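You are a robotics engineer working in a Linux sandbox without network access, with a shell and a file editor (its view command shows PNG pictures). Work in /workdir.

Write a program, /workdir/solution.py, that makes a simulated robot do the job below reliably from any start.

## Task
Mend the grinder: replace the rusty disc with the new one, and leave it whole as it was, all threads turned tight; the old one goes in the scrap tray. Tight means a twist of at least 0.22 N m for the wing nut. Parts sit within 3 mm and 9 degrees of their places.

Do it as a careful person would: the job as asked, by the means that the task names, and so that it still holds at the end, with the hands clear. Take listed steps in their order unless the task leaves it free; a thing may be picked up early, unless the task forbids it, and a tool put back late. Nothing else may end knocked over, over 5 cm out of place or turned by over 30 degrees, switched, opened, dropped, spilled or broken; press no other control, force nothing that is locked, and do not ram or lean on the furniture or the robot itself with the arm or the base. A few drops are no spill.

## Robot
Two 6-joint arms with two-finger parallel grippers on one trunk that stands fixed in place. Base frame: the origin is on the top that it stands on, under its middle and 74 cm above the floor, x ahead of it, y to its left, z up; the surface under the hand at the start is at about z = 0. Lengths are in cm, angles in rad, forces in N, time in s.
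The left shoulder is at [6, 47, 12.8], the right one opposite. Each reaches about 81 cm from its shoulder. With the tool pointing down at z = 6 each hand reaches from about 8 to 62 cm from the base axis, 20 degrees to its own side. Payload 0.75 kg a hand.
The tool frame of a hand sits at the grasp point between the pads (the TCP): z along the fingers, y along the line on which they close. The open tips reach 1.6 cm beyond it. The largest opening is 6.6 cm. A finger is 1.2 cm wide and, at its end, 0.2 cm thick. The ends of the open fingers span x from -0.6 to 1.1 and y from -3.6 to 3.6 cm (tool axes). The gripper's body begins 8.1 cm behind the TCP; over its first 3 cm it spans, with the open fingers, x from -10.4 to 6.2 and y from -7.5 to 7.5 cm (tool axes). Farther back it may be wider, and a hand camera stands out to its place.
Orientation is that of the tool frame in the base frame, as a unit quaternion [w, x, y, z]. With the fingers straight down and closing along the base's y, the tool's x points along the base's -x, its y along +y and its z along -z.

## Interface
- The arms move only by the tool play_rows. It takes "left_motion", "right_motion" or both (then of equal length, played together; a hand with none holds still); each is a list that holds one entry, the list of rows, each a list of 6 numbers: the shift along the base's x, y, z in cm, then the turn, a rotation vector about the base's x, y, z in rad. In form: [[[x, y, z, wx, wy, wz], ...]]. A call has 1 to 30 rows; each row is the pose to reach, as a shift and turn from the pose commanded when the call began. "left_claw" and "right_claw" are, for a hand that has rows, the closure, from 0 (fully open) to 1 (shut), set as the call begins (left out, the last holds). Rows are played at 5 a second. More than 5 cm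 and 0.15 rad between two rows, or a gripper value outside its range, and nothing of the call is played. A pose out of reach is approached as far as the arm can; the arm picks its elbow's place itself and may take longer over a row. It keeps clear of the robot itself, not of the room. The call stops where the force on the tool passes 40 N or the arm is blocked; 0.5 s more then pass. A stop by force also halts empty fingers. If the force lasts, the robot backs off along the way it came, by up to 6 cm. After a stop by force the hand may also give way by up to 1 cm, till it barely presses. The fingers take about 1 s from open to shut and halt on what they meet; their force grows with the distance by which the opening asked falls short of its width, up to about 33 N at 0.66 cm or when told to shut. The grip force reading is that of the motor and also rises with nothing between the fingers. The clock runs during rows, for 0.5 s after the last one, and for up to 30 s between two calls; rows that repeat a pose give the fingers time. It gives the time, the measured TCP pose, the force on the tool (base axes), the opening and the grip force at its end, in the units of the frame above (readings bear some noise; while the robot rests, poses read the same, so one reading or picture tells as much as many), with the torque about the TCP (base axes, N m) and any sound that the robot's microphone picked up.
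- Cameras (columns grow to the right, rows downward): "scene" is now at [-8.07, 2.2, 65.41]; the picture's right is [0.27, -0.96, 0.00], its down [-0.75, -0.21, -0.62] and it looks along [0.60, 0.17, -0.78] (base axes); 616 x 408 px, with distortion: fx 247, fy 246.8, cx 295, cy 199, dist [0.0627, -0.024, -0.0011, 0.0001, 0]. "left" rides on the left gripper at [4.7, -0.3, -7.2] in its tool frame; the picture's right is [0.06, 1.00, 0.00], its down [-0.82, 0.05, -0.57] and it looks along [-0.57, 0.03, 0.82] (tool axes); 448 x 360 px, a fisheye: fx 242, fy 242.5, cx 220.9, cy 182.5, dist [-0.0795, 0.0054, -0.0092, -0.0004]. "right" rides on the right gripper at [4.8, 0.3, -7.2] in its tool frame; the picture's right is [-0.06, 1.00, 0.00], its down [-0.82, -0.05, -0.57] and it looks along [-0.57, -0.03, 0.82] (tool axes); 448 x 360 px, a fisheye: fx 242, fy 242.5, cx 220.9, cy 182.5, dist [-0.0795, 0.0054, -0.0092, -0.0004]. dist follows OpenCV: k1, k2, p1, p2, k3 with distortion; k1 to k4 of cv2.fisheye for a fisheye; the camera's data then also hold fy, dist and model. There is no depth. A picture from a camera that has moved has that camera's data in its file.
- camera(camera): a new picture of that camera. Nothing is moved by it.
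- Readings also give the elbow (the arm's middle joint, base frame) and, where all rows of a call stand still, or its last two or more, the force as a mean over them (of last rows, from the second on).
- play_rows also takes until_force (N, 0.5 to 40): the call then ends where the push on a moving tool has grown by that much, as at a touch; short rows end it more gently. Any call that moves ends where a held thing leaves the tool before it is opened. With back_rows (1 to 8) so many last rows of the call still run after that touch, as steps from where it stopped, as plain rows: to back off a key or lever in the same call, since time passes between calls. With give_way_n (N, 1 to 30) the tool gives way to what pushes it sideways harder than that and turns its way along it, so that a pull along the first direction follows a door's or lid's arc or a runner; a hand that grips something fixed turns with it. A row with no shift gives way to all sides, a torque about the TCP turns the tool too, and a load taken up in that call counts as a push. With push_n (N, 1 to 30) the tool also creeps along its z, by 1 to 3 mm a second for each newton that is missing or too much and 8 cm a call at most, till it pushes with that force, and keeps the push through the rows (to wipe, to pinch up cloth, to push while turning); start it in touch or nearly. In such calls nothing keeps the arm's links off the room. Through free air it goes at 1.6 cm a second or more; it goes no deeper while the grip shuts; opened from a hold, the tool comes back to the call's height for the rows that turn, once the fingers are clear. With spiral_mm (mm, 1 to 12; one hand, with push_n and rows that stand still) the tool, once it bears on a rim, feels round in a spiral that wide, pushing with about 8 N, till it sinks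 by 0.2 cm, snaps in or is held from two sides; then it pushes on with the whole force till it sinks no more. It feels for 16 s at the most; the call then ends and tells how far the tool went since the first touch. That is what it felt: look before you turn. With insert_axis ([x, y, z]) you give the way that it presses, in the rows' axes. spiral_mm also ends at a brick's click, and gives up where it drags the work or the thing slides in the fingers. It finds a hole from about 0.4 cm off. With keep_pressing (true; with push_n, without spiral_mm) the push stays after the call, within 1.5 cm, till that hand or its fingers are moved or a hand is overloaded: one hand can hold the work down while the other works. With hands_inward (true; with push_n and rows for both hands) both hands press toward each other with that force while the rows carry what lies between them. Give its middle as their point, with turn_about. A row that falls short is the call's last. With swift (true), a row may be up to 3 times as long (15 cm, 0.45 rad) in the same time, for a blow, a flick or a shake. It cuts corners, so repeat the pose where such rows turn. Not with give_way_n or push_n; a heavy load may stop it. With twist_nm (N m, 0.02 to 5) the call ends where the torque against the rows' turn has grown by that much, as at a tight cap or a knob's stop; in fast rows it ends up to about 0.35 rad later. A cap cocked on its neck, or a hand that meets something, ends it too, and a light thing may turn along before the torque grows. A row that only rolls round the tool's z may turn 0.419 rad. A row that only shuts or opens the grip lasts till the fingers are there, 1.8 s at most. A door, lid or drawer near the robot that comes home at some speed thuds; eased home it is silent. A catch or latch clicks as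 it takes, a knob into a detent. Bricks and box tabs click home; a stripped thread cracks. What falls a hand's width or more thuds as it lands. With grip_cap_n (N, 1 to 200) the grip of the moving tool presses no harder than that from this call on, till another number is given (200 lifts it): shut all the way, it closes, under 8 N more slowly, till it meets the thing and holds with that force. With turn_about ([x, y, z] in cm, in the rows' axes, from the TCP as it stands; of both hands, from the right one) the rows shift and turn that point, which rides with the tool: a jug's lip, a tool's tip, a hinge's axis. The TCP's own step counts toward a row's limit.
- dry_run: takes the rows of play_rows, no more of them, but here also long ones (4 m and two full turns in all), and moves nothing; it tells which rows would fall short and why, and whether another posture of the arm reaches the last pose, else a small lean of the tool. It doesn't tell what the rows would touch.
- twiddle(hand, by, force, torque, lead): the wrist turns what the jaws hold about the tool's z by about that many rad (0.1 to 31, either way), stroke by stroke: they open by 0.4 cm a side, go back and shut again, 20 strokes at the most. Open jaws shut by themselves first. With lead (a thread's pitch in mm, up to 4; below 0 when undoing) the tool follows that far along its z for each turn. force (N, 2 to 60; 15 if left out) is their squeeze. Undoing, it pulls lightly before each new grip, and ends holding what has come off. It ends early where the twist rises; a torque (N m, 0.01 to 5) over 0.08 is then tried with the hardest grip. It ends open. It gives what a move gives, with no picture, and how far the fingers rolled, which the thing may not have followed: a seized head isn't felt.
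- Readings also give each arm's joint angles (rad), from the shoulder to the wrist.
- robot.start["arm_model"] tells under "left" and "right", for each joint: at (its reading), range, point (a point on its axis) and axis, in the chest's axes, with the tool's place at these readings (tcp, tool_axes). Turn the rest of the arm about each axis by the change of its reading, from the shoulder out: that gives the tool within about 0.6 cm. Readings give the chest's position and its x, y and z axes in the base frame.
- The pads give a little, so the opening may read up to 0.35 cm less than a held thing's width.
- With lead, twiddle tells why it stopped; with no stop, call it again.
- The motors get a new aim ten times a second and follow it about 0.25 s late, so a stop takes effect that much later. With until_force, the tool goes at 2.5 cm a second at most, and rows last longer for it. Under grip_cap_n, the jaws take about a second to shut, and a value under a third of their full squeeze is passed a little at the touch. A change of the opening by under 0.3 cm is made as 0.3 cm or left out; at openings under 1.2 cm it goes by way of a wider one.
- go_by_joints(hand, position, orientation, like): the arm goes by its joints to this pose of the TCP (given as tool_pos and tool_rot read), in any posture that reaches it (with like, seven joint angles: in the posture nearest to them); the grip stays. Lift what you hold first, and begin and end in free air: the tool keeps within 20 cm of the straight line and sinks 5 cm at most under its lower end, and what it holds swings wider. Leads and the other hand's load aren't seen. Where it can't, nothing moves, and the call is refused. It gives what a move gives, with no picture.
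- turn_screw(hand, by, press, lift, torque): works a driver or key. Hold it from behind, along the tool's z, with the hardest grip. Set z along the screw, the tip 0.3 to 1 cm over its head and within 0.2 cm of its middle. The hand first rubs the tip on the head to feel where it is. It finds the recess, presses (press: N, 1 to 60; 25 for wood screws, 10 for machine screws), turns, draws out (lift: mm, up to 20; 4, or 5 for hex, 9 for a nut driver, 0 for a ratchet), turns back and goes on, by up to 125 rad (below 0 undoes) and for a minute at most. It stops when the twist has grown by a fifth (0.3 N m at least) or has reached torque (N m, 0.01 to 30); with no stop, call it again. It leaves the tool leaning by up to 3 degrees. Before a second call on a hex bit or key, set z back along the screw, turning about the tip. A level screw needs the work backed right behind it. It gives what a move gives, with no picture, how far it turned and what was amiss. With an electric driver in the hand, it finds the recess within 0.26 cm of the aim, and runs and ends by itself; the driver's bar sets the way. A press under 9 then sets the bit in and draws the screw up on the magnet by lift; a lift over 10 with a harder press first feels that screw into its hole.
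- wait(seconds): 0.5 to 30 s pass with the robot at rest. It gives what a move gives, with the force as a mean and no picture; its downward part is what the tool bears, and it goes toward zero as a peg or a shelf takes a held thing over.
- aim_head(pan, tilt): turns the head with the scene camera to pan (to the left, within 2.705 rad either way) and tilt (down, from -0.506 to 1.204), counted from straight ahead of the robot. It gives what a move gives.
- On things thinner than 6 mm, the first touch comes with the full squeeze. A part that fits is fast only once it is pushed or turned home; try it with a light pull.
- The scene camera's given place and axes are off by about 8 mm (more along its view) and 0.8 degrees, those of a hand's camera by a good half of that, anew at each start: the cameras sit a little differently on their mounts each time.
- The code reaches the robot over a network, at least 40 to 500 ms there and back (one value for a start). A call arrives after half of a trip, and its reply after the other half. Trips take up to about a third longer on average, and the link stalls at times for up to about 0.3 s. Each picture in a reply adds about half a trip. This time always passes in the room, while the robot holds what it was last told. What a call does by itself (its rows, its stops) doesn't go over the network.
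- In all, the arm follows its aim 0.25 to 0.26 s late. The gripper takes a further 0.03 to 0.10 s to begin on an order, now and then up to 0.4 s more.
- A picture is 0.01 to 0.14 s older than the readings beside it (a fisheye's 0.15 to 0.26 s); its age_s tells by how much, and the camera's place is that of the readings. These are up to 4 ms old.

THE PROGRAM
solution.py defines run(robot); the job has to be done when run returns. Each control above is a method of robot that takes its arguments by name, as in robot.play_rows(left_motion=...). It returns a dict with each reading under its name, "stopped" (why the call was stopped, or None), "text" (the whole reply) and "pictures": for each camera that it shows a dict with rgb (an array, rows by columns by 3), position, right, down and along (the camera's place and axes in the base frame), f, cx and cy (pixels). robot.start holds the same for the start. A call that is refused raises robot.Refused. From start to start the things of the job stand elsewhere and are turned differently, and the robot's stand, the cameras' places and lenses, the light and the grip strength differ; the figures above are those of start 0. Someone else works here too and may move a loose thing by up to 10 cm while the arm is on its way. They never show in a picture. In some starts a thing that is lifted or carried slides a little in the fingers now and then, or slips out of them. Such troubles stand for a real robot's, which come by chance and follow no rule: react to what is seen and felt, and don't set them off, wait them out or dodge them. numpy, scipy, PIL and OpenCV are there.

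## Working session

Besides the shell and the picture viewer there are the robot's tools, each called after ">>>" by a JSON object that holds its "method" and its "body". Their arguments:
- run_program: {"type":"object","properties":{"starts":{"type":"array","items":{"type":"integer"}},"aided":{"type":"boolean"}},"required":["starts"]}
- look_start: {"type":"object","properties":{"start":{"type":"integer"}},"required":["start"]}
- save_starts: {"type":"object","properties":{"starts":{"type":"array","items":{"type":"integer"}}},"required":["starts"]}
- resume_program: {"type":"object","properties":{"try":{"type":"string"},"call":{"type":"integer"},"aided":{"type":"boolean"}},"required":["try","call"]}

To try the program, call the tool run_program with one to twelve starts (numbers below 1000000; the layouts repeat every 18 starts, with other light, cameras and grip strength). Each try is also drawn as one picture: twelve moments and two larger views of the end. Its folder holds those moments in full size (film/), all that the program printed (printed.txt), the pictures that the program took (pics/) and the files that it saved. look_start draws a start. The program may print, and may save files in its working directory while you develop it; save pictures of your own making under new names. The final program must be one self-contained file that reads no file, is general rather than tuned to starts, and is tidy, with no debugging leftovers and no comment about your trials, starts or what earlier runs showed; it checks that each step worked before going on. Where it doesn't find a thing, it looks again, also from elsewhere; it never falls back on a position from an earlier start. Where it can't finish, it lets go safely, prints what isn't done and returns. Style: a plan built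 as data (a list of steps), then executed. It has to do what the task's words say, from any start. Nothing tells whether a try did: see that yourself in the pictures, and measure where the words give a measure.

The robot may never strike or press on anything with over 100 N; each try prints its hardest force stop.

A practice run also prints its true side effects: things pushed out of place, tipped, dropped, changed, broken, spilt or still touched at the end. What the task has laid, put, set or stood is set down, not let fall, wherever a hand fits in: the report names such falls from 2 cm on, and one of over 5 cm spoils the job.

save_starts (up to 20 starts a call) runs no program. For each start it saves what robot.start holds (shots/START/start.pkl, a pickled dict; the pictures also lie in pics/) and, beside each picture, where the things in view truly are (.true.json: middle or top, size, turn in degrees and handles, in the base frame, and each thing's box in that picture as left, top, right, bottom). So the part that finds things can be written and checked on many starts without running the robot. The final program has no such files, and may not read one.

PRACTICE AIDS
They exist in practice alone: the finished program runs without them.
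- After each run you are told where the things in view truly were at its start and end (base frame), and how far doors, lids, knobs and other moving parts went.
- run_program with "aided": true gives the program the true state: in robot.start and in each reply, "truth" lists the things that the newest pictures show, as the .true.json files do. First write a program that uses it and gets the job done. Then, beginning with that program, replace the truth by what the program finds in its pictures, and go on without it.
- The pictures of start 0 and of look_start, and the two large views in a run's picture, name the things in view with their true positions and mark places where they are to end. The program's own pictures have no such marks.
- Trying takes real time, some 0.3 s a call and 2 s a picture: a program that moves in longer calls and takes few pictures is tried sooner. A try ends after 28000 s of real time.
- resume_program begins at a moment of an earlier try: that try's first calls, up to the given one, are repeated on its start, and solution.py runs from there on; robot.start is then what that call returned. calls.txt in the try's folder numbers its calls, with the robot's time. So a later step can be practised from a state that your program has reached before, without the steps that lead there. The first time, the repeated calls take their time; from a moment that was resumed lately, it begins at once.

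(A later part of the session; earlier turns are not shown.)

```bash
cd /workdir && cat src/e_job.py
```

```text
# ---------------------------------------------------------------- the things of the job

HOVER = 8                       # distance from which the hand looks at a thing
PITCH, THREAD = 0.1, 0.6
TIGHT = 0.33                    # N m, well over the 0.22 that are asked for, since the reading holds some friction
WRIST = 2.85                    # how far the wrist is wound either way
LAG = 0.35                      # how far a nut turns in the jaws till its wings bear on the fingers
PECKS = (0, 0), (0, 0), (0.12, 0), (-0.12, 0), (0, 0.12), (0, -0.12)
YAWS = 0, 0.8, -0.8, 1.6, -1.6, 2.4, -2.4, 3.0
LEANS = 0, 0.3, -0.3, 0.5, -0.5, 0.62, -0.62, 0.7, -0.7, 0.8, -0.8, 0.88, -0.88, 1.1, -1.1
FULL_LEANS = 0.7, -0.88             # how far the hand can lean over the table, toward its motor and toward its camera
LEDGES = 3.07, 12.6, 14.6, 16.3     # heights at which a dropped part may come to lie on the grinder
TUMBLED = spread(0.8, 0.8, 0.6, 0.15, 0.15, 0.15)
PAD = np.array([0.3, 0, TIP - 0.5])     # the point of the tool with which it pinches
OTHER = {"left": "right", "right": "left"}


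def hand(p, yaw, pitch=0.0, roll=0.0):
    return pose(p) @ spin(yaw) @ pose(R=rot([roll, pitch, 0])) @ DOWN


def tool_for(place, hold, yaw, period=0):
    """The tool's pose that has a part at a place, turned about it by whole periods to head nearest to yaw."""
    turn = wrap(yaw - heading(place @ inv(hold)))
    return place @ spin(round(turn / period) * period if period else turn) @ inv(hold)


def spread_in(lie, cov):
    """The spread of a thing's pose along its own axes; on its side, it may also have rolled a little."""
    return about(lie, cov) + spread(0, 0, 0, 0, 0, 0.15 * math.sin(lean(lie)))


class Thing:
    """Something to be found. A turn by period leaves it the same; patch is its colour, height and area.

    Its lies are the poses in which it rests on a level: upright, or toppled by one of the given turns."""

    def __init__(self, name, shape, period, patch, spacing, topples=(), tilt=0.02, least=GOOD):
        self.name, self.shape, self.period, self.patch = name, shape, period, patch
        self.spacing, self.least = spacing, least
        self.flat = spread(0.6, 0.6, 0.4, tilt, tilt, 0.15)
        self.lies = [pose()] + [shape.resting(rot(turn)) for turn in topples]
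        self.place, self.visited = None, []                 # visited: where it was looked for since it was last held

    def returns(self):
        """How often the search has come back to the place that it is at."""
        return sum(apart(T, self.visited[-1]) < 4 for T in self.visited[:-1])

    def bar(self):
        """The least score that shows it: a fainter outline will do at a place that the search keeps coming back to."""
        return self.least * (1 - 0.07 * min(self.returns(), 3))

    def fit_at(self, view, spot, cov, lie=pose(), *effort):
        return search(view, self.shape, inv(view.T) @ spot @ lie, spread_in(lie, cov), self.spacing, *effort)

    def best_fit(self, view, spot, cov, lie=pose()):
        """Its pose in a picture when it lies so near a spot, however it is turned there."""
        turns = np.arange(0, 2 * PI if lean(lie) else self.period or 0.1, 0.3)
        return max((self.fit_at(view, spot @ spin(turn), cov, lie, 2500, 2) for turn in turns), key=Fit.merit)

    def recognise(self, view, spots, body):
        """The fit that best shows it outside a body, with its spot, its lie and their spread; None if none does.

        It is taken to lean on something only if it rests on no level, or if that view of it has led nowhere."""
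        found = []
        for cov in (self.flat, TUMBLED)[self.returns() % 3 // 2:]:
            for lie, spot in itertools.product(self.lies, spots):
                spot = levelled(view.T @ self.best_fit(view, spot, cov, lie).T @ inv(lie), spot[2, 3])
                fit = self.fit_at(view, spot, cov, lie)
                outside = body.clearance(apply(up(0.4) @ view.T @ fit.T, self.shape.points())) > -0.3
                if outside and fit.is_good(self.bar() + fit.luck()) and fit.strain < 12:
                    found.append((fit, spot, lie, cov))
                    if self.is_plain(fit, lie, cov):
                        return found[-1]
            if found:
                return max(found, key=lambda entry: entry[0].merit())
        return None

    def is_plain(self, fit, lie, cov):
        return cov is self.flat and not lean(lie) and fit.is_good(self.least + fit.luck() + 0.1)


class Part(Thing):
    """A part of the grinder, which meets its shaft or stud at the height entry over its seat.

    The jaws close on its width, their tips so high over its foot and its axis so far ahead in the tool.
    Where that cannot be done, they make do with one of the pinches: a point, a direction and a width."""

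    def __init__(self, name, side, looks, pinches, seat, entry, width, tips, ahead, spare=False, worn=False):
        super().__init__(name, *looks)
        self.side, self.pinches, self.seat, self.entry = side, pinches, seat, entry
        self.seated, self.worn = not spare, worn
        self.width = self.span = width                      # span: the width by which it is now held
        self.grasp = inv(spin(PI / 2) @ pose((ahead, 0, tips + TIP)) @ DOWN)
        self.threaded = self.shape is NUT
        self.opening = 5.0 if self.threaded else width + 1.8
        self.rest = THREAD if self.threaded else 0.0        # how high over its seat it rests unscrewed
        self.rise = 0.0                                     # how high over its seat it now is on the thread
        self.arm = self.seen = None                         # the arm that holds it, and its pose before that camera
        self.askew, self.pecks = False, itertools.cycle(PECKS)
        self.tried = []                                     # the grips tried since it was last held

    def hold(self):
        """Its pose in the tool that holds it."""
        return self.arm.camera_mount() @ self.seen

    def carried(self):
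        return self.arm.tool() @ self.hold()

    def has_slipped(self):
        return self.arm.reading("opening") < 0.65 * self.span

    def is_astray(self):
        """Whether it is in the hand that does not reach its stud or its tray."""
        return (self.threaded or self.worn) and self.arm.side != self.side

    def is_held_well(self):
        """Whether it can go to its place as it is held; for scrap, any hold will do."""
        return not self.is_astray() and (self.worn or not self.askew)

    def comes_to_lie(self, place):
        self.arm, self.place, self.askew = None, place, False

    def proper_grips(self, T):
        """Poses of the tool that take it as it has to be held when it lies at T."""
        grips = [tool_for(T, self.grasp, yaw, self.period) for yaw in YAWS] if lean(T) < 0.4 else []
        return sorted(grips, key=lambda grip: abs(heading(grip)))

    def makeshift_grips(self, T):
        """Other poses of the tool with the width that they close on; first those that best help to right it."""
        grips, level = [], apply(T, self.shape.ends)[..., 2].min()
        for point, direction, width in self.pinches:
            x, y, z = T[:3, :3] @ direction
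            for yaw, pitch in itertools.product((math.atan2(-x, y), math.atan2(x, -y)) if abs(z) < 0.45 else (), LEANS):
                grip = hand(apply(T, point), yaw, pitch) @ pose(-PAD)
                grip = up(max(0, level + 0.1 - apply(grip, [(-0.1, 0, TIP), (0.75, 0, TIP)])[:, 2].min())) @ grip
                righting = lean(inv(grip) @ T) * (abs(T[2, 2]) < 0.7)
                grips.append((0.4 * abs(pitch) + 0.05 * (abs(yaw) + norm(point)) - righting, grip, width))
        return [entry[1:] for entry in sorted(grips, key=lambda entry: entry[0])]

    def is_spent(self, grip):
        """Whether the jaws have twice failed to take it along the line of this grip."""
        return sum(apart(grip, T) < 2.5 and abs(grip[:3, 1] @ T[:3, 1]) > 0.95 for T in self.tried) >= 2

    def pushes(self, T, way):
        """Poses of the shut hand with its tips just behind the part, the upright ones first."""
        points = apply(T, self.shape.points())
        offsets = points - points.mean(0)
        behind = (offsets @ way)[np.abs(np.cross(offsets, way)[:, 2]) < 1].min() - 0.8
        tips = *(points.mean(0) + behind * way)[:2], points[:, 2].min() + 0.45
        return (hand(tips, yaw, pitch) @ pose(-PAD - 0.5 * Z) for pitch in LEANS for yaw in YAWS)

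    def lean_wanted(self):
        """The hand's lean that rights it, or failing that, the one by which it is best taken up anew; 0 if upright."""
        def left_over(pitch):
            return lean(hand((0, 0, 0), 0, pitch) @ self.hold())
        righting, opposite = sorted(FULL_LEANS, key=left_over)
        return 0 if left_over(0) < 0.5 else righting if left_over(righting) < 0.6 else opposite

    def settings(self, spot):
        """Its poses on a spot, held as it is: upright, then ever more askew with the hand heading as the spot does."""
        hold = self.hold()
        leaning = [(hand((0, 0, 0), 0, pitch, roll) @ hold)[:3, :3] for pitch in LEANS for roll in LEANS[:11]]
        askew = sorted(map(self.shape.resting, leaning), key=lambda T: lean(T) + 0.4 * apply(T, Z)[2])
        for choice in ([pose()], askew * self.askew):
            for yaw, T in itertools.product(YAWS, choice):
                yield spot @ spin(yaw - heading(T @ inv(hold))) @ T


def all_parts():
    def across(height, width):
        return [(Z * height, direction, width) for direction in ring(1, 0, 12)[:6]]
    new = (DISC, PI / 2, (STEEL, 1.3, 55), 0.008, (), 0.12), across(1.5, 2.7)
    rusty = (DISC, PI / 2, (RUST, 0.7, 55), 0.008, (), 0.12, 0.27), across(1.5, 2.7)
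    collar = (COLLAR, 0, (BRASS, 1, 4.5), 0.006, [X * PI / 2]), across(0.5, 2.6) + [(Z * 0.5, Z, 1.0)]
    by_bar = [((0, y, 0.5), *way) for y in (2.5, -2.5, 5.2, -5.2) for way in ((X, 2.15), (Z, 1.0))]
    yoke = (YOKE, PI, (RED, 1, 30), 0.008, [Y * PI / 2, Y * PI, X * 2.85]), [(Z * 2.3, Y, 2.0)] + by_bar
    nut = (NUT, PI, (STEEL, 1, 1.5), 0.005, [Y * PI / 2, Y * 2, Y * PI]), [(Z * 0.6, X, 1.25), (Z * 1.3, Y, 3.4)]
    return [Part("new disc", "right", *new, up(12.2), 2.9, 2.7, 1.05, 0.3, spare=True),
            Part("rusty disc", "left", *rusty, up(12.2), 2.9, 2.7, 1.05, 0.3, worn=True),
            Part("brass collar", "right", *collar, up(14.2), 0.9, 2.6, 0.35, 0.3),
            Part("red yoke", "left", *yoke, up(15.3), 1.9, 2.15, 0.3, 0.3),
            Part("left nut", "left", *nut, pose((0, STUD_Y, 16.3)), 0.9, 1.25, 0.33, 0.05),
            Part("right nut", "right", *nut, pose((0, -STUD_Y, 16.3)), 0.9, 1.25, 0.33, 0.05)]


class Job:
    """The steps of the plan. Each starts from whatever state it finds, so it can be tried again."""

    def __init__(self, robot):
        self.link, self.belief = Link(robot), Belief()
        self.arms = {side: Arm(self.link, self.belief, side) for side in ("left", "right")}
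        self.parts = {part.name: part for part in all_parts()}
        self.tray = Thing("scrap tray", TRAY, PI / 2, (GREEN, 1.2, 225), 0.01)
        self.leaflets, self.room = Shape(), np.zeros(GRID.shape[:2])
        self.out = set(self.arms)
        self.grinder_known = self.grinder_lost = False

    def grinder(self):
        return self.belief.place("grinder")

    def grinder_shape(self):
        seated = [(part.shape, up(part.rise) @ part.seat) for part in self.parts.values() if part.seated]
        return Shape.joined([(FRAME, pose())] + seated)

    def body(self):
        return Shape.joined([(self.grinder_shape(), self.grinder())])

    def obstacles(self, sought=None):
        """The grinder, the robot and the leaflets; beside a sought part, also the tray and the other parts."""
        others = [(part.shape, part.place) for part in self.parts.values() if part is not sought]
        lying = [(shape, T) for shape, T in others + [(TRAY_WALLS, self.tray.place)] if sought and T is not None]
        return Shape.joined([(shape, pose()) for shape in (self.body(), ROBOT, self.leaflets)] + lying)

    def seat(self, part, height=0.0):
        return self.grinder() @ up(part.rise + height) @ part.seat

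    def side_on(self, arm):
        """The heading at which the hand's camera looks along the yoke from the arm's own side."""
        return heading(self.grinder()) - arm.sign * PI / 2

    def load_of(self, arm):
        return next((part for part in self.parts.values() if part.arm is arm), None)

    # ------------------------------------------------------------ getting about

    def without_parts(self, room):
        """A map of the room on the table, less what the parts laid down take up."""
        for part in self.parts.values():
            if part.place is not None:
                room = np.minimum(room, np.linalg.norm(GRID - part.place[:2, 3], axis=2) - 2)
        return room

    def space(self, arm, opening=None, sought=None):
        """The room for the hand as it now is, or for the empty hand at some opening."""
        part = None if opening else self.load_of(arm)
        load = apply(part.hold(), part.shape.points()) if part else np.zeros((0, 3))
        points = np.vstack([hand_points(opening or arm.reading("opening")), load])
        return Space(arm, points, self.obstacles(sought), self.without_parts(self.room))

    def travel(self, arm, goal, within=None):
        for T in self.space(arm).route(goal):
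            arm.move(T)
        arm.move(goal, within)

    def park(self, side):
        if side in self.out:
            self.travel(self.arms[side], hand((21, 36 * self.arms[side].sign, 26), 0))
            self.out.discard(side)

    def use(self, side):
        """The arm of that side, with the other one out of its way."""
        self.park(OTHER[side])
        self.out.add(side)
        return self.arms[side]

    def withdraw(self):
        for side in self.arms:
            self.park(side)

    # ------------------------------------------------------------ looking

    def scene(self):
        return View(self.link.call("camera", camera="scene")["pictures"]["scene"])

    def grinder_in(self, view, guesses, cov):
        shape = self.grinder_shape()
        fits = [search(view, shape, inv(view.T) @ T, cov, 0.008) for T in guesses]
        return max(fits, key=Fit.merit, default=Fit(pose(), cov))

    def find_grinder(self):
        """Finds it with the scene camera, by its red yoke or near where it was last seen."""
        self.withdraw()
        around = [pose((x, y, 0)) @ self.grinder() for x in range(-9, 10, 3) for y in range(-9, 10, 3)]
        for pan, tilt in ((0, 1.0), (0.5, 0.9), (-0.5, 0.9), (0, 0.7)):
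            self.link.call("aim_head", pan=pan, tilt=tilt)
            view = self.scene()
            by_yoke = [T @ spin(turn) for T in patches(view, RED, 16, 30) for turn in (0, PI)]
            fit = self.grinder_in(view, around if self.grinder_known else by_yoke, spread(1, 1, 0.8, 0.015, 0.015, 0.1))
< truncated lines 282-507 >
...orce=12)
                    part.place = pose(5 * way) @ part.place
                    return

    def pick_up(self, part):
        arms = [self.arms[part.side], self.arms[OTHER[part.side]]]
        self.find(part, arms)
        first = self.belief.place("thing")
        arm, grip, opening, span = self.choose_grip(arms, part, first)

        def goal(height):
            followed = self.belief.place("thing") @ inv(first) @ grip
            if span:
                followed = pose(apply(followed, PAD) - apply(grip, PAD)) @ grip
            return up(height) @ followed
        self.use(arm.side).grip(opening)
        self.travel(arm, goal(3))
        for height, within in ((1.2, 0.15), (0, 0.1)):
            if not self.belief.sight(self.look_about(arm), "thing", part.shape, part.spacing, part.bar()):
                raise Trouble(f"the {part.name} is no longer where it was")
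            arm.move(goal(height), within, 0.5, bearing=11, until_force=20)
        self.take(arm, part, self.belief.place("thing"), span)

    def regrip(self, arm, part, back):
        """Opens the jaws round a nut, winds the wrist back well over the yoke, and comes down to the nut again."""
        def goal(height):
            return tool_for(self.seat(part, height), part.grasp, heading(arm.tool()))
        arm.grip(part.opening)
        arm.move(goal(max(0.5 - part.rise, 0)), 0.25, 0.5)
        if arm.roll(back, twist_nm=0.25):
            raise Trouble(f"the open jaws met something by the {part.name}")
        arm.move(goal(0), 0.14, 0.5, (0.7, 0.7, 1, 3, 3, 0))

    def unscrew(self, part):
        arm = self.reach_for(part, heading(self.grinder()) - PI / 2)
        if arm.wound() + PI > WRIST:
            self.regrip(arm, part, -PI)
        for _ in range(24):
            self.pinch(arm, part)
            if arm.roll(PI, twist_nm=0.55):
                raise Trouble(f"the {part.name} does not turn")
            part.rise = min(part.rise + PITCH / 2, THREAD)
            if part.rise > THREAD - 0.01 and arm.comes_free():
                self.take(arm, part, arm.tool() @ part.grasp @ spin(-LAG))
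                return
            self.regrip(arm, part, -PI)
        raise Trouble(f"the {part.name} does not come off")

    # ------------------------------------------------------------ putting down

    def bare_spots(self, part, room, sign):
        """Points with bare table enough for a part, the near and roomy ones first.

        They lie well clear of things on the side of the grinder that the sign gives; if that is 0, wherever it fits."""
        room, points = self.without_parts(room), GRID[::4, ::4].reshape(-1, 2)
        if part.shape is YOKE:
            room = cv2.erode(room, np.ones((round(13 / CELL), 1), np.uint8))
        room, away = room[::4, ::4].ravel() - 3 * (part.shape is DISC), points - self.grinder()[:2, 3]
        apt = (room > 2.5) & (away[:, 1] * sign > 0) & (points[:, 0] > 8) & (away[:, 0] < 14) if sign else room > 1.2
        order = np.argsort(np.linalg.norm(away, axis=1) - 4 * np.minimum(room, 5))
        return points[order[apt[order]]]

    def free_spot(self, arm, part):
        """A bare spot where the hand can set the part down and take it up again, headed for the lean that it wants.

        If the arm now hides them all, the first picture of the table has to do, and at last a tighter spot."""
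        sign, needs, yaws = (-arm.sign, any, YAWS) if part.is_astray() else (arm.sign, all, (0, 0.5, -0.5))
        upright, pitch = [(yaw, 0) for yaw in yaws], part.lean_wanted()
        leaning = [[(yaw, pitch), (yaw, 0)] + upright for yaw in YAWS if pitch and not part.is_astray()]
        rooms, space = (np.minimum(self.room, room_on_table(self.overview())), self.room), self.space(arm, part.opening)
        wishes = [(room, stances, sign) for choice in (leaning, [upright]) for room in rooms for stances in choice]
        for room, stances, side in wishes + [(self.room, [(yaw, 0)], 0) for yaw in YAWS]:
            for point in self.bare_spots(part, room, side):
                if needs(space.admits(hand((*point, 2.4), *stance), 1) for stance in stances):
                    return pose((*point, 0)) @ spin(stances[0][0])
        raise Trouble(f"there is no room to lay the {part.name} down")

    def lower(self, part, depth):
        """Lowers a part gently, so far at most; tells whether it came to bear on something."""
        return part.arm.glide(up(-depth) @ part.arm.tool(), 0.25, free=False, until_force=5)["stopped"]

    def let_go(self, part):
        """Takes the weight off the hand, opens the jaws and draws back; gives a picture from there."""
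        arm, place = part.arm, part.carried()
        arm.bear(0)
        arm.grip(part.span + 1.2 if part.askew else part.opening)
        part.comes_to_lie(place)
        arm.move(self.space(arm).way_back(3.5), speed=1)
        return arm.look()

    def set_down(self, part, spot):
        """Rests the part on a spot, as near upright as its hold allows, and sees that it lies upright."""
        arm = part.arm
        for _ in range(3):
            hold, space = part.hold(), self.space(arm, part.span + 1.2)
            rest = next((T for T in part.settings(spot) if space.admits(T @ inv(hold))), None)
            if rest is None:
                raise Trouble(f"the hand has no room to set the {part.name} down")
            self.travel(arm, up(2) @ rest @ inv(hold))
            self.look(arm)
            if matches(hold, part.hold(), 0.8, 0.8, 0.1):
                break
        if not self.lower(part, 3.5):
            raise Trouble(f"the {part.name} did not meet the level it was to rest on")
        view = self.let_go(part)
        part.place = levelled(part.place, spot[2, 3])
        fit = search(view, part.shape, inv(view.T) @ part.place, part.flat, part.spacing)
        if not (fit.is_good(part.least) and matches(part.place, view.T @ fit.T, 1.5, 0.8, 0.12)):
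            raise Trouble(f"the {part.name} does not lie as it was put")
        part.place = levelled(view.T @ fit.T, spot[2, 3])

    def lay_aside(self, name):
        part = self.parts[name]
        self.set_down(part, self.free_spot(self.grab(part), part))

    def scrap(self, name):
        part = self.parts[name]
        arm, self.tray.place = self.fetch(part), None
        self.find(self.tray, [arm])
        self.set_down(part, pose((*self.tray.place[:2, 3], 0.4)))

    def check_scrap(self, name):
        """Makes sure that the part lies in the tray: from afar, and from near if that leaves a doubt."""
        part, arm = self.parts[name], self.arms[self.parts[name].side]
        if part.arm is None:
            self.withdraw()
            view = self.overview()
            if any(apart(A, B) < 2.5 for A in patches(view, *part.patch) for B in patches(view, *self.tray.patch)):
                return
            self.find(self.tray, [arm])
            self.find(part, [arm])
        if part.arm or apart(part.place, self.tray.place) > 3:
            self.scrap(name)
            raise Trouble(f"the {part.name} had to be put in the tray again")

    # ------------------------------------------------------------ putting back

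    def bring_over(self, part, yaw, period):
        """Lines the part up over its shaft or stud and eases it on, with a new aim whenever it catches."""
        arm = part.arm
        weights = (1, 1, 0.2, 2.5, 2.5, STUD_Y if part.shape is YOKE else 1)

        def goal(height, aside=(0, 0)):
            return pose((*aside, 0)) @ tool_for(self.seat(part, height), part.hold(), yaw, period)

        def line_up(height, within, aside=(0, 0)):
            self.check_grinder(self.look(arm))
            if part.askew:
                raise Trouble(f"the {part.name} has shifted in the jaws")
            arm.move(goal(part.entry + height, aside), speed=0.5)
            arm.move(goal(part.entry + height, aside), within, 0.5, weights)

        def sinks_to(height, aside):
            if arm.glide(goal(height, aside), 0.2, free=False)["stopped"]:
                raise Trouble(f"the {part.name} was stopped on its way down: {self.link.last['stopped']}")
            return (inv(self.seat(part)) @ part.carried())[2, 3] < max(height + 0.55, part.rest + 0.35)
        self.belief.unsettle(0.15)
        self.travel(arm, goal(part.entry + 2.5))
        line_up(1.0, 0.2)
        for aside in itertools.islice(part.pecks, len(PECKS)):
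            line_up(0.4, 0.06, aside)
            heights = *np.arange(part.entry - 0.9, part.rest - 0.2, -1), part.rest - 0.5
            if all(sinks_to(height, aside) for height in heights):
                self.check_grinder(self.look(arm))
                if matches(self.seat(part, part.rest), part.carried(), 0.25, 0.27, 0.09):
                    return
            arm.glide(up(self.seat(part, part.entry + 1)[2, 3] - part.carried()[2, 3]) @ arm.tool(), 0.4, free=False)
            self.belief.unsettle(0.1)
        raise Trouble(f"the {part.name} does not go down on to its seat")

    def sits_right(self, part, view):
        """Whether the picture shows the part on its seat."""
        others = [(other.shape, up(other.rise) @ other.seat) for other in self.parts.values()
                  if other.seated and other is not part]
        view.hiding.append((Shape.joined([(FRAME, pose())] + others), inv(view.T) @ self.grinder() @ up(-0.15)))
        seat = inv(view.T) @ self.seat(part)
        fit = search(view, part.shape, seat, spread(0.2, 0.2, 0.4, 0.05, 0.05, 0.08), part.spacing)
        return fit.is_good() and matches(seat, fit.T, 0.25, 0.3, 0.08)

    def fit(self, name):
        part = self.parts[name]
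        arm = self.fetch(part)
        self.bring_over(part, self.side_on(arm), part.period)
        view = self.let_go(part)
        view.hiding.append((part.shape, inv(view.T) @ part.place))
        self.check_grinder(view)
        view.hiding.pop()
        if not self.sits_right(part, view):
            raise Trouble(f"the {part.name} does not sit right")
        part.seated, part.place = True, None

    def start_thread(self, part):
        """Sets the nut on its stud with the wrist wound up, gives it nearly a turn and tries it with a pull."""
        arm = self.fetch(part)
        facing_ahead = arm.posture(tool_for(self.seat(part, 2), part.hold(), 0))
        if facing_ahead is None:
            raise Trouble(f"the {arm.side} hand cannot reach the stud of the {part.name}")
        self.bring_over(part, WRIST - arm.sign * facing_ahead[5], 0)
        arm.bear(0.25)
        arm.roll(-WRIST - arm.wound(), twist_nm=0.2)
        if part.has_slipped() or arm.comes_free():
            raise Trouble(f"the {part.name} did not take the thread")
        part.arm, part.seated, part.rise = None, True, THREAD - PITCH
        self.regrip(arm, part, PI - LAG)
        return arm

    def tighten(self, arm, part):
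        """Turns a snug nut on in small steps; gives the twist that the last two of them reached."""
        twists = [0.0, 0.0]
        while min(twists[-2:]) < TIGHT and arm.wound() > -WRIST:
            arm.roll(-0.05)
            if abs(arm.reading("opening") - part.width) > 0.45:
                raise Trouble(f"the jaws slipped off the {part.name}")
            twists.append(arm.reading("ft_torque")[2])
        return min(twists[-2:])

    def screw_on(self, name):
        part, twist = self.parts[name], 0.0
        arm = self.reach_for(part, heading(self.grinder()) + PI / 2) if part.seated else self.start_thread(part)
        for _ in range(24):
            self.pinch(arm, part)
            if twist > 0.15 or arm.roll(-WRIST - arm.wound(), twist_nm=0.15):
                twist = self.tighten(arm, part)
                if twist >= TIGHT:
                    break
            part.rise = max(part.rise - PITCH / 2, 0)
            self.regrip(arm, part, PI)
        else:
            raise Trouble(f"the {part.name} does not come tight")
        part.rise = 0.0
        arm.grip(part.opening)
        arm.move(up(3.5) @ arm.tool(), speed=1)
        view = arm.look()
        self.check_grinder(view)
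        self.check_wings(part, view)
        if not self.sits_right(part, view):
            self.unscrew(part)
            raise Trouble(f"the {part.name} was tight but not down on the yoke")
        print(f"The {part.name} is tight at {twist:.2f} N m.")

    # ------------------------------------------------------------ after a mishap

    def recover(self):
        """Notes what has left the hand, frees the jaws of what is not to be held, and draws the hand up."""
        for side in sorted(self.out):
            arm, part = self.arms[side], self.load_of(self.arms[side])
            if part:
                arm.grip(0)
                if part.has_slipped():
                    below, seat = levelled(part.carried(), 0), self.seat(part, part.rest)
                    part.comes_to_lie(seat if apart(below, seat) < 3 else below)
            empty = self.load_of(arm) is None
            if empty and arm.reading("finger_force") > 5:
                arm.grip(arm.reading("opening") + 1.5)
            if arm.tool()[2, 3] < CRUISE - 1:
                arm.move(self.space(arm).way_back(min(4, CRUISE - arm.tool()[2, 3])), speed=0.6)
            if empty:
                arm.grip(5)
        self.belief.unsettle(0.3)
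        if self.grinder_lost:
            self.find_grinder()

    def empty_hands(self):
        """Lays down what is still held: on a free spot or, failing that, on whatever is below it."""
        self.grinder_lost = False
        self.recover()
        for part in self.parts.values():
            with contextlib.suppress(Trouble):
                if part.arm:
                    self.lay_aside(part.name)
            if part.arm:
                self.lower(part, part.carried()[2, 3] + 1)
                self.let_go(part)


PLAN = [("find_grinder",), ("calibrate", "left"), ("calibrate", "right"),
        ("lay_aside", "right nut"), ("lay_aside", "left nut"), ("lay_aside", "red yoke"), ("lay_aside", "brass collar"),
        ("scrap", "rusty disc"),
        ("fit", "new disc"), ("fit", "brass collar"), ("fit", "red yoke"),
        ("screw_on", "left nut"), ("screw_on", "right nut"),
        ("check_scrap", "rusty disc"), ("withdraw",)]
GIVING_UP = [("empty_hands",), ("withdraw",)]
ATTEMPTS = 14


def carry_out(job, step):
    action, *arguments = step
    for attempt in range(ATTEMPTS):
        try:
            if attempt:
                job.recover()
            getattr(job, action)(*arguments)
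            return True
        except (Trouble, ValueError) as trouble:
            print(f"{' '.join(step)}: {trouble}")
    return False


def run(robot):
    job = Job(robot)
    for done, step in enumerate(PLAN):
        if not carry_out(job, step):
            for last_step in GIVING_UP:
                carry_out(job, last_step)
            print("Not done:", "; ".join(" ".join(rest) for rest in PLAN[done:]))
            return
    print("The grinder is mended.")
```

```bash
cd /workdir && sed -n 280,510p src/e_job.py
```

```text
            by_yoke = [T @ spin(turn) for T in patches(view, RED, 16, 30) for turn in (0, PI)]
            fit = self.grinder_in(view, around if self.grinder_known else by_yoke, spread(1, 1, 0.8, 0.015, 0.015, 0.1))
            if fit.is_good():
                self.belief.expect("grinder", levelled(view.T @ fit.T, 0), spread(1.3, 1.3, 0.1, 0.002, 0.002, 0.03))
                self.grinder_known, self.grinder_lost, self.leaflets = True, False, Shape()
                view = self.overview()
                self.leaflets, self.room = leaflets(view), room_on_table(view)
                found = self.tray.recognise(view, self.spots(view, self.tray), self.body())
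                self.tray.place = found[1] if found else self.tray.place
                return
        raise Trouble("the grinder is nowhere to be seen")

    def calibrate(self, side):
        """Learns how the arm and its camera truly stand from three views of the grinder."""
        arm, good = self.use(side), 0
        arm.grip(FULL_OPENING)
        for x, y, z, yaw in ((-3.8, 3, 25, 0), (-0.8, 7, 24, -1.4), (-1.8, 6, 22.5, 0.6)):
            arm.move(arm.within_reach(self.grinder() @ hand((x, y * arm.sign, z), yaw * arm.sign)))
            view = arm.look()
            good += arm.check_mount(view) & self.sight_grinder(view)
        if good < 2:
            self.grinder_lost = True
            raise Trouble(f"the {side} hand's camera does not make out the grinder")

    def sight_grinder(self, view):
        return self.belief.sight(view, "grinder", self.grinder_shape(), 0.012)

    def check_grinder(self, view):
        if not self.sight_grinder(view):
            self.belief.unsettle(1.0)
            if not self.sight_grinder(view):
                self.grinder_lost = True
                raise Trouble("the grinder is not where it was")

    def overview(self):
        """A picture of the table from the scene camera, put right by the grinder in it."""
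        view = self.scene()
        fit = self.grinder_in(view, [self.grinder()], spread(1.2, 1.2, 1, 0.012, 0.012, 0.015))
        if fit.is_good():
            view.T = pose(self.grinder()[:3, 3] - (view.T @ fit.T)[:3, 3]) @ view.T
        view.hiding.append((self.obstacles(), inv(view.T)))
        return view

    def look(self, arm):
        """A picture from the hand, which also tells how its load now lies in the jaws."""
        view, part = arm.look(), self.load_of(arm)
        if part is None:
            return view
        if part.has_slipped():
            raise Trouble(f"the {part.name} has slipped from the jaws")
        fit = search(view, part.shape, part.seen, spread(0.12, 0.12, 0.12, 0.03, 0.03, 0.08), part.spacing)
        if not fit.is_good(part.least + 0.12):
            wide = search(view, part.shape, part.seen, spread(0.4, 0.4, 0.7, 0.15, 0.15, 0.25), part.spacing, 12000, 8)
            fit = wide if wide.score > fit.score + 0.03 else fit
        if fit.is_good(part.least):
            part.seen = fit.T
        proper = part.span == part.width and matches(part.grasp, part.hold(), 0.6, 0.45, 0.15)
        part.askew = not (proper and fit.is_good(part.least))
        view.hiding.append((part.shape, part.seen))
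        return view

    def look_about(self, arm):
        """A picture from the hand in which the grinder only hides things."""
        view = self.look(arm)
        if apart(arm.tool(), self.grinder()) < 14:
            self.sight_grinder(view)
        view.hiding.append((self.obstacles(), inv(view.T) @ up(-0.15)))
        return view

    def spots(self, view, thing):
        """The patches of a thing's colour in a picture, nearest first to where it was."""
        colour, height, area = thing.patch
        last, found = self.grinder() if thing.place is None else thing.place, patches(view, colour, height, area)
        if thing.place is not None and apart(last, self.grinder()) < 16:
            clearance = self.body().clearance
            on_ledges = [up(z) @ T for z in LEDGES for T in patches(view, colour, z + height, area)]
            found += [T for T in on_ledges if clearance(apply(T, [-0.3 * Z])) < 0.3 < clearance(apply(T, [Z]))]
        others = [part.place for part in self.parts.values()
                  if part is not thing and part.place is not None and part.threaded]
        found = [T for T in found if all(apart(T, other) > 2 for other in others)]
        return sorted(found, key=lambda T: apart(T, last))[:4]

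    def leads(self, thing, arms):
        """Places where a loose thing may be: where it was, then patches of its colour in ever more views."""
        if thing.place is not None:
            yield thing.place
            self.withdraw()
        yield from self.spots(self.overview(), thing)
        for arm in arms:
            for x, y, yaw in ((18, 20, 0), (22, 14, -1.6), (38, 12, -2.2), (34, 16, 0), (30, 32, 0)):
                self.travel(self.use(arm.side), hand((x, y * arm.sign, CRUISE), yaw * arm.sign))
                yield from self.spots(self.look_about(arm), thing)

    def viewpoints(self, arms, place):
        """Arms with poses from which their cameras see a place, the near and upright ones first."""
        spaces, around = [self.space(arm) for arm in arms], apply(place, ring(1.2, 0.9, 6))
        for extra, pitch, space, yaw in itertools.product((0, 5, 13), (0, 0.5, -0.5, 0.9, -0.9), spaces, YAWS):
            T = hand(place[:3, 3], yaw, pitch) @ up(-HOVER - extra)
            if space.obstacles.hides((T @ space.arm.camera_mount())[:3, 3], around).mean() < 0.4 and space.admits(T):
                yield space.arm, T

    def examine(self, thing, arms, place):
        """Looks for a thing about a place, from more sides while in doubt, and makes it the belief's thing.

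        Each return to a place begins from another side. Gives the arm that saw it, or None."""
        thing.visited.append(place)
        fit, first = None, thing.returns() % 5
        for side in range(first, first + 3):
            arm, goal = next(itertools.islice(self.viewpoints(arms, place), side, None), (None, None))
            if arm is None:
                return None
            self.travel(self.use(arm.side), goal)
            view = self.look_about(arm)
            if not (fit and self.belief.sight(view, "thing", thing.shape, thing.spacing, thing.bar() + fit.luck())):
                spots = [place] + [T for T in self.spots(view, thing) if apart(T, place) < 12]
                found = thing.recognise(view, spots, self.body())
                if found is None:
                    return None
                fit, place, lie, cov = found
                self.belief.expect("thing", place @ lie, spread_in(lie, cov))
                if not (self.belief.take_in(view, "thing", fit) and thing.is_plain(fit, lie, cov)):
                    continue
            thing.place = place
            return arm
        return None

    def find(self, thing, arms):
        """Brings the first of the arms that can get there before a loose thing; gives that arm."""
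        for place in self.leads(thing, arms):
            arm = self.examine(thing, arms, place)
            if arm:
                return arm
        raise Trouble(f"the {thing.name} is nowhere to be seen")

    # ------------------------------------------------------------ taking

    def grab(self, part):
        """Has the part in a hand, from its seat or from wherever it lies; gives the arm."""
        if part.arm is None:
            if not part.seated:
                self.pick_up(part)
            elif part.threaded:
                self.unscrew(part)
            else:
                self.take(self.reach_for(part, self.side_on(self.arms[part.side])), part, self.seat(part))
        return self.use(part.arm.side)

    def fetch(self, part):
        """Has the part properly in a hand; any other hold only serves to lay it down better."""
        for _ in range(3):
            arm = self.grab(part)
            if part.is_held_well():
                return arm
            self.lay_aside(part.name)
        raise Trouble(f"the {part.name} cannot be held properly")

    def reach_for(self, part, yaw):
        """Brings the open jaws round a part on the grinder."""
        arm = self.use(part.side)

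        def goal(height):
            return tool_for(self.seat(part, height), part.grasp, yaw, part.period)
        arm.grip(part.opening)
        self.belief.unsettle(0.15)
        self.travel(arm, goal(3))
        view = arm.look()
        self.check_grinder(view)
        if part.threaded:
            self.check_wings(part, view)
        arm.move(goal(1.2), 0.15, 1)
        self.check_grinder(arm.look())
        arm.move(goal(0), 0.12, 0.5)
        return arm

    def check_wings(self, part, view):
        """Notes how a nut stands on its stud, or that it is not there."""
        fit = part.best_fit(view, self.seat(part), spread(0.08, 0.08, 0.2, 0.02, 0.02, 0.15))
        if not fit.is_good():
            part.seated, part.rise = False, 0.0
            part.place = self.seat(part, part.rest)
            raise Trouble(f"the {part.name} is not on its stud")
        part.seat = part.seat @ spin(heading(inv(self.seat(part)) @ view.T @ fit.T))

    def pinch(self, arm, part, span=None):
        if abs(arm.grip(0) - (span or part.width)) > 0.45:
            raise Trouble(f"the jaws did not close on the {part.name}")

    def take(self, arm, part, place, span=None):
        """Shuts the jaws on a part at a place and lifts it straight up; a makeshift grip has its own span."""
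        self.pinch(arm, part, span)
        hold = inv(arm.tool()) @ place
        if span is None:
            hold[1, 3] = 0
        part.arm, part.seen = arm, inv(arm.camera_mount()) @ hold
        part.span, part.askew = span or part.width, span is not None
        part.seated, part.rise, part.place = False, 0.0, None
        lift = arm.glide(up(1 if span else part.entry + 1.2) @ arm.tool(), 0.4, free=False, until_force=18)
        if lift["stopped"] or part.has_slipped():
            raise Trouble(f"the {part.name} did not come up with the jaws")
        part.visited, part.tried = [], []

    def choose_grip(self, arms, part, place):
        """The first grip for which there is room: the arm, its pose, the opening and, if makeshift, the span."""
        grips = [(grip, part.opening, None) for grip in part.proper_grips(place)]
        grips += [(grip, span + 1.8, span) for grip, span in part.makeshift_grips(place)]
        for arm in arms:
            spaces = {opening: self.space(arm, opening, part) for opening in {entry[1] for entry in grips}}
            for grip, opening, span in grips:
                if not part.is_spent(grip) and spaces[opening].lets_pass([up(3) @ grip, grip]):
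                    part.tried.append(grip)
                    return arm, grip, opening, span
        part.tried = []
        self.push_out(arms, part, place)
        raise Trouble(f"the jaws could not get round the {part.name} where it lay")

    def push_out(self, arms, part, place):
        """Pushes a part out of a nook with the shut jaws, as far to the grinder's side as there is room for."""
        points, others = apply(up(0.4) @ place, part.shape.points()), self.obstacles(part)
        ways = [way for way in ring(1, 0, 12) if all(others.clearance(points + step * way) > 0 for step in (1, 3, 5))]
        ways.sort(key=lambda way: -abs(apply(inv(self.grinder()), place[:3, 3] + 3 * way)[1]))
        for way, space in itertools.product(ways, [self.space(arm, 0.1, part) for arm in arms]):
            for T in part.pushes(place, way):
                if space.lets_pass([up(2.5) @ T, T, pose(6 * way) @ T]):
                    arm = self.use(space.arm.side)
                    arm.grip(0)
                    self.travel(arm, up(2.5) @ T, 0.15)
                    for goal in (T, pose(6 * way) @ T):
                        arm.glide(goal, 0.4, free=False, until_force=12)
                    part.place = pose(5 * way) @ part.place
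                    return
```

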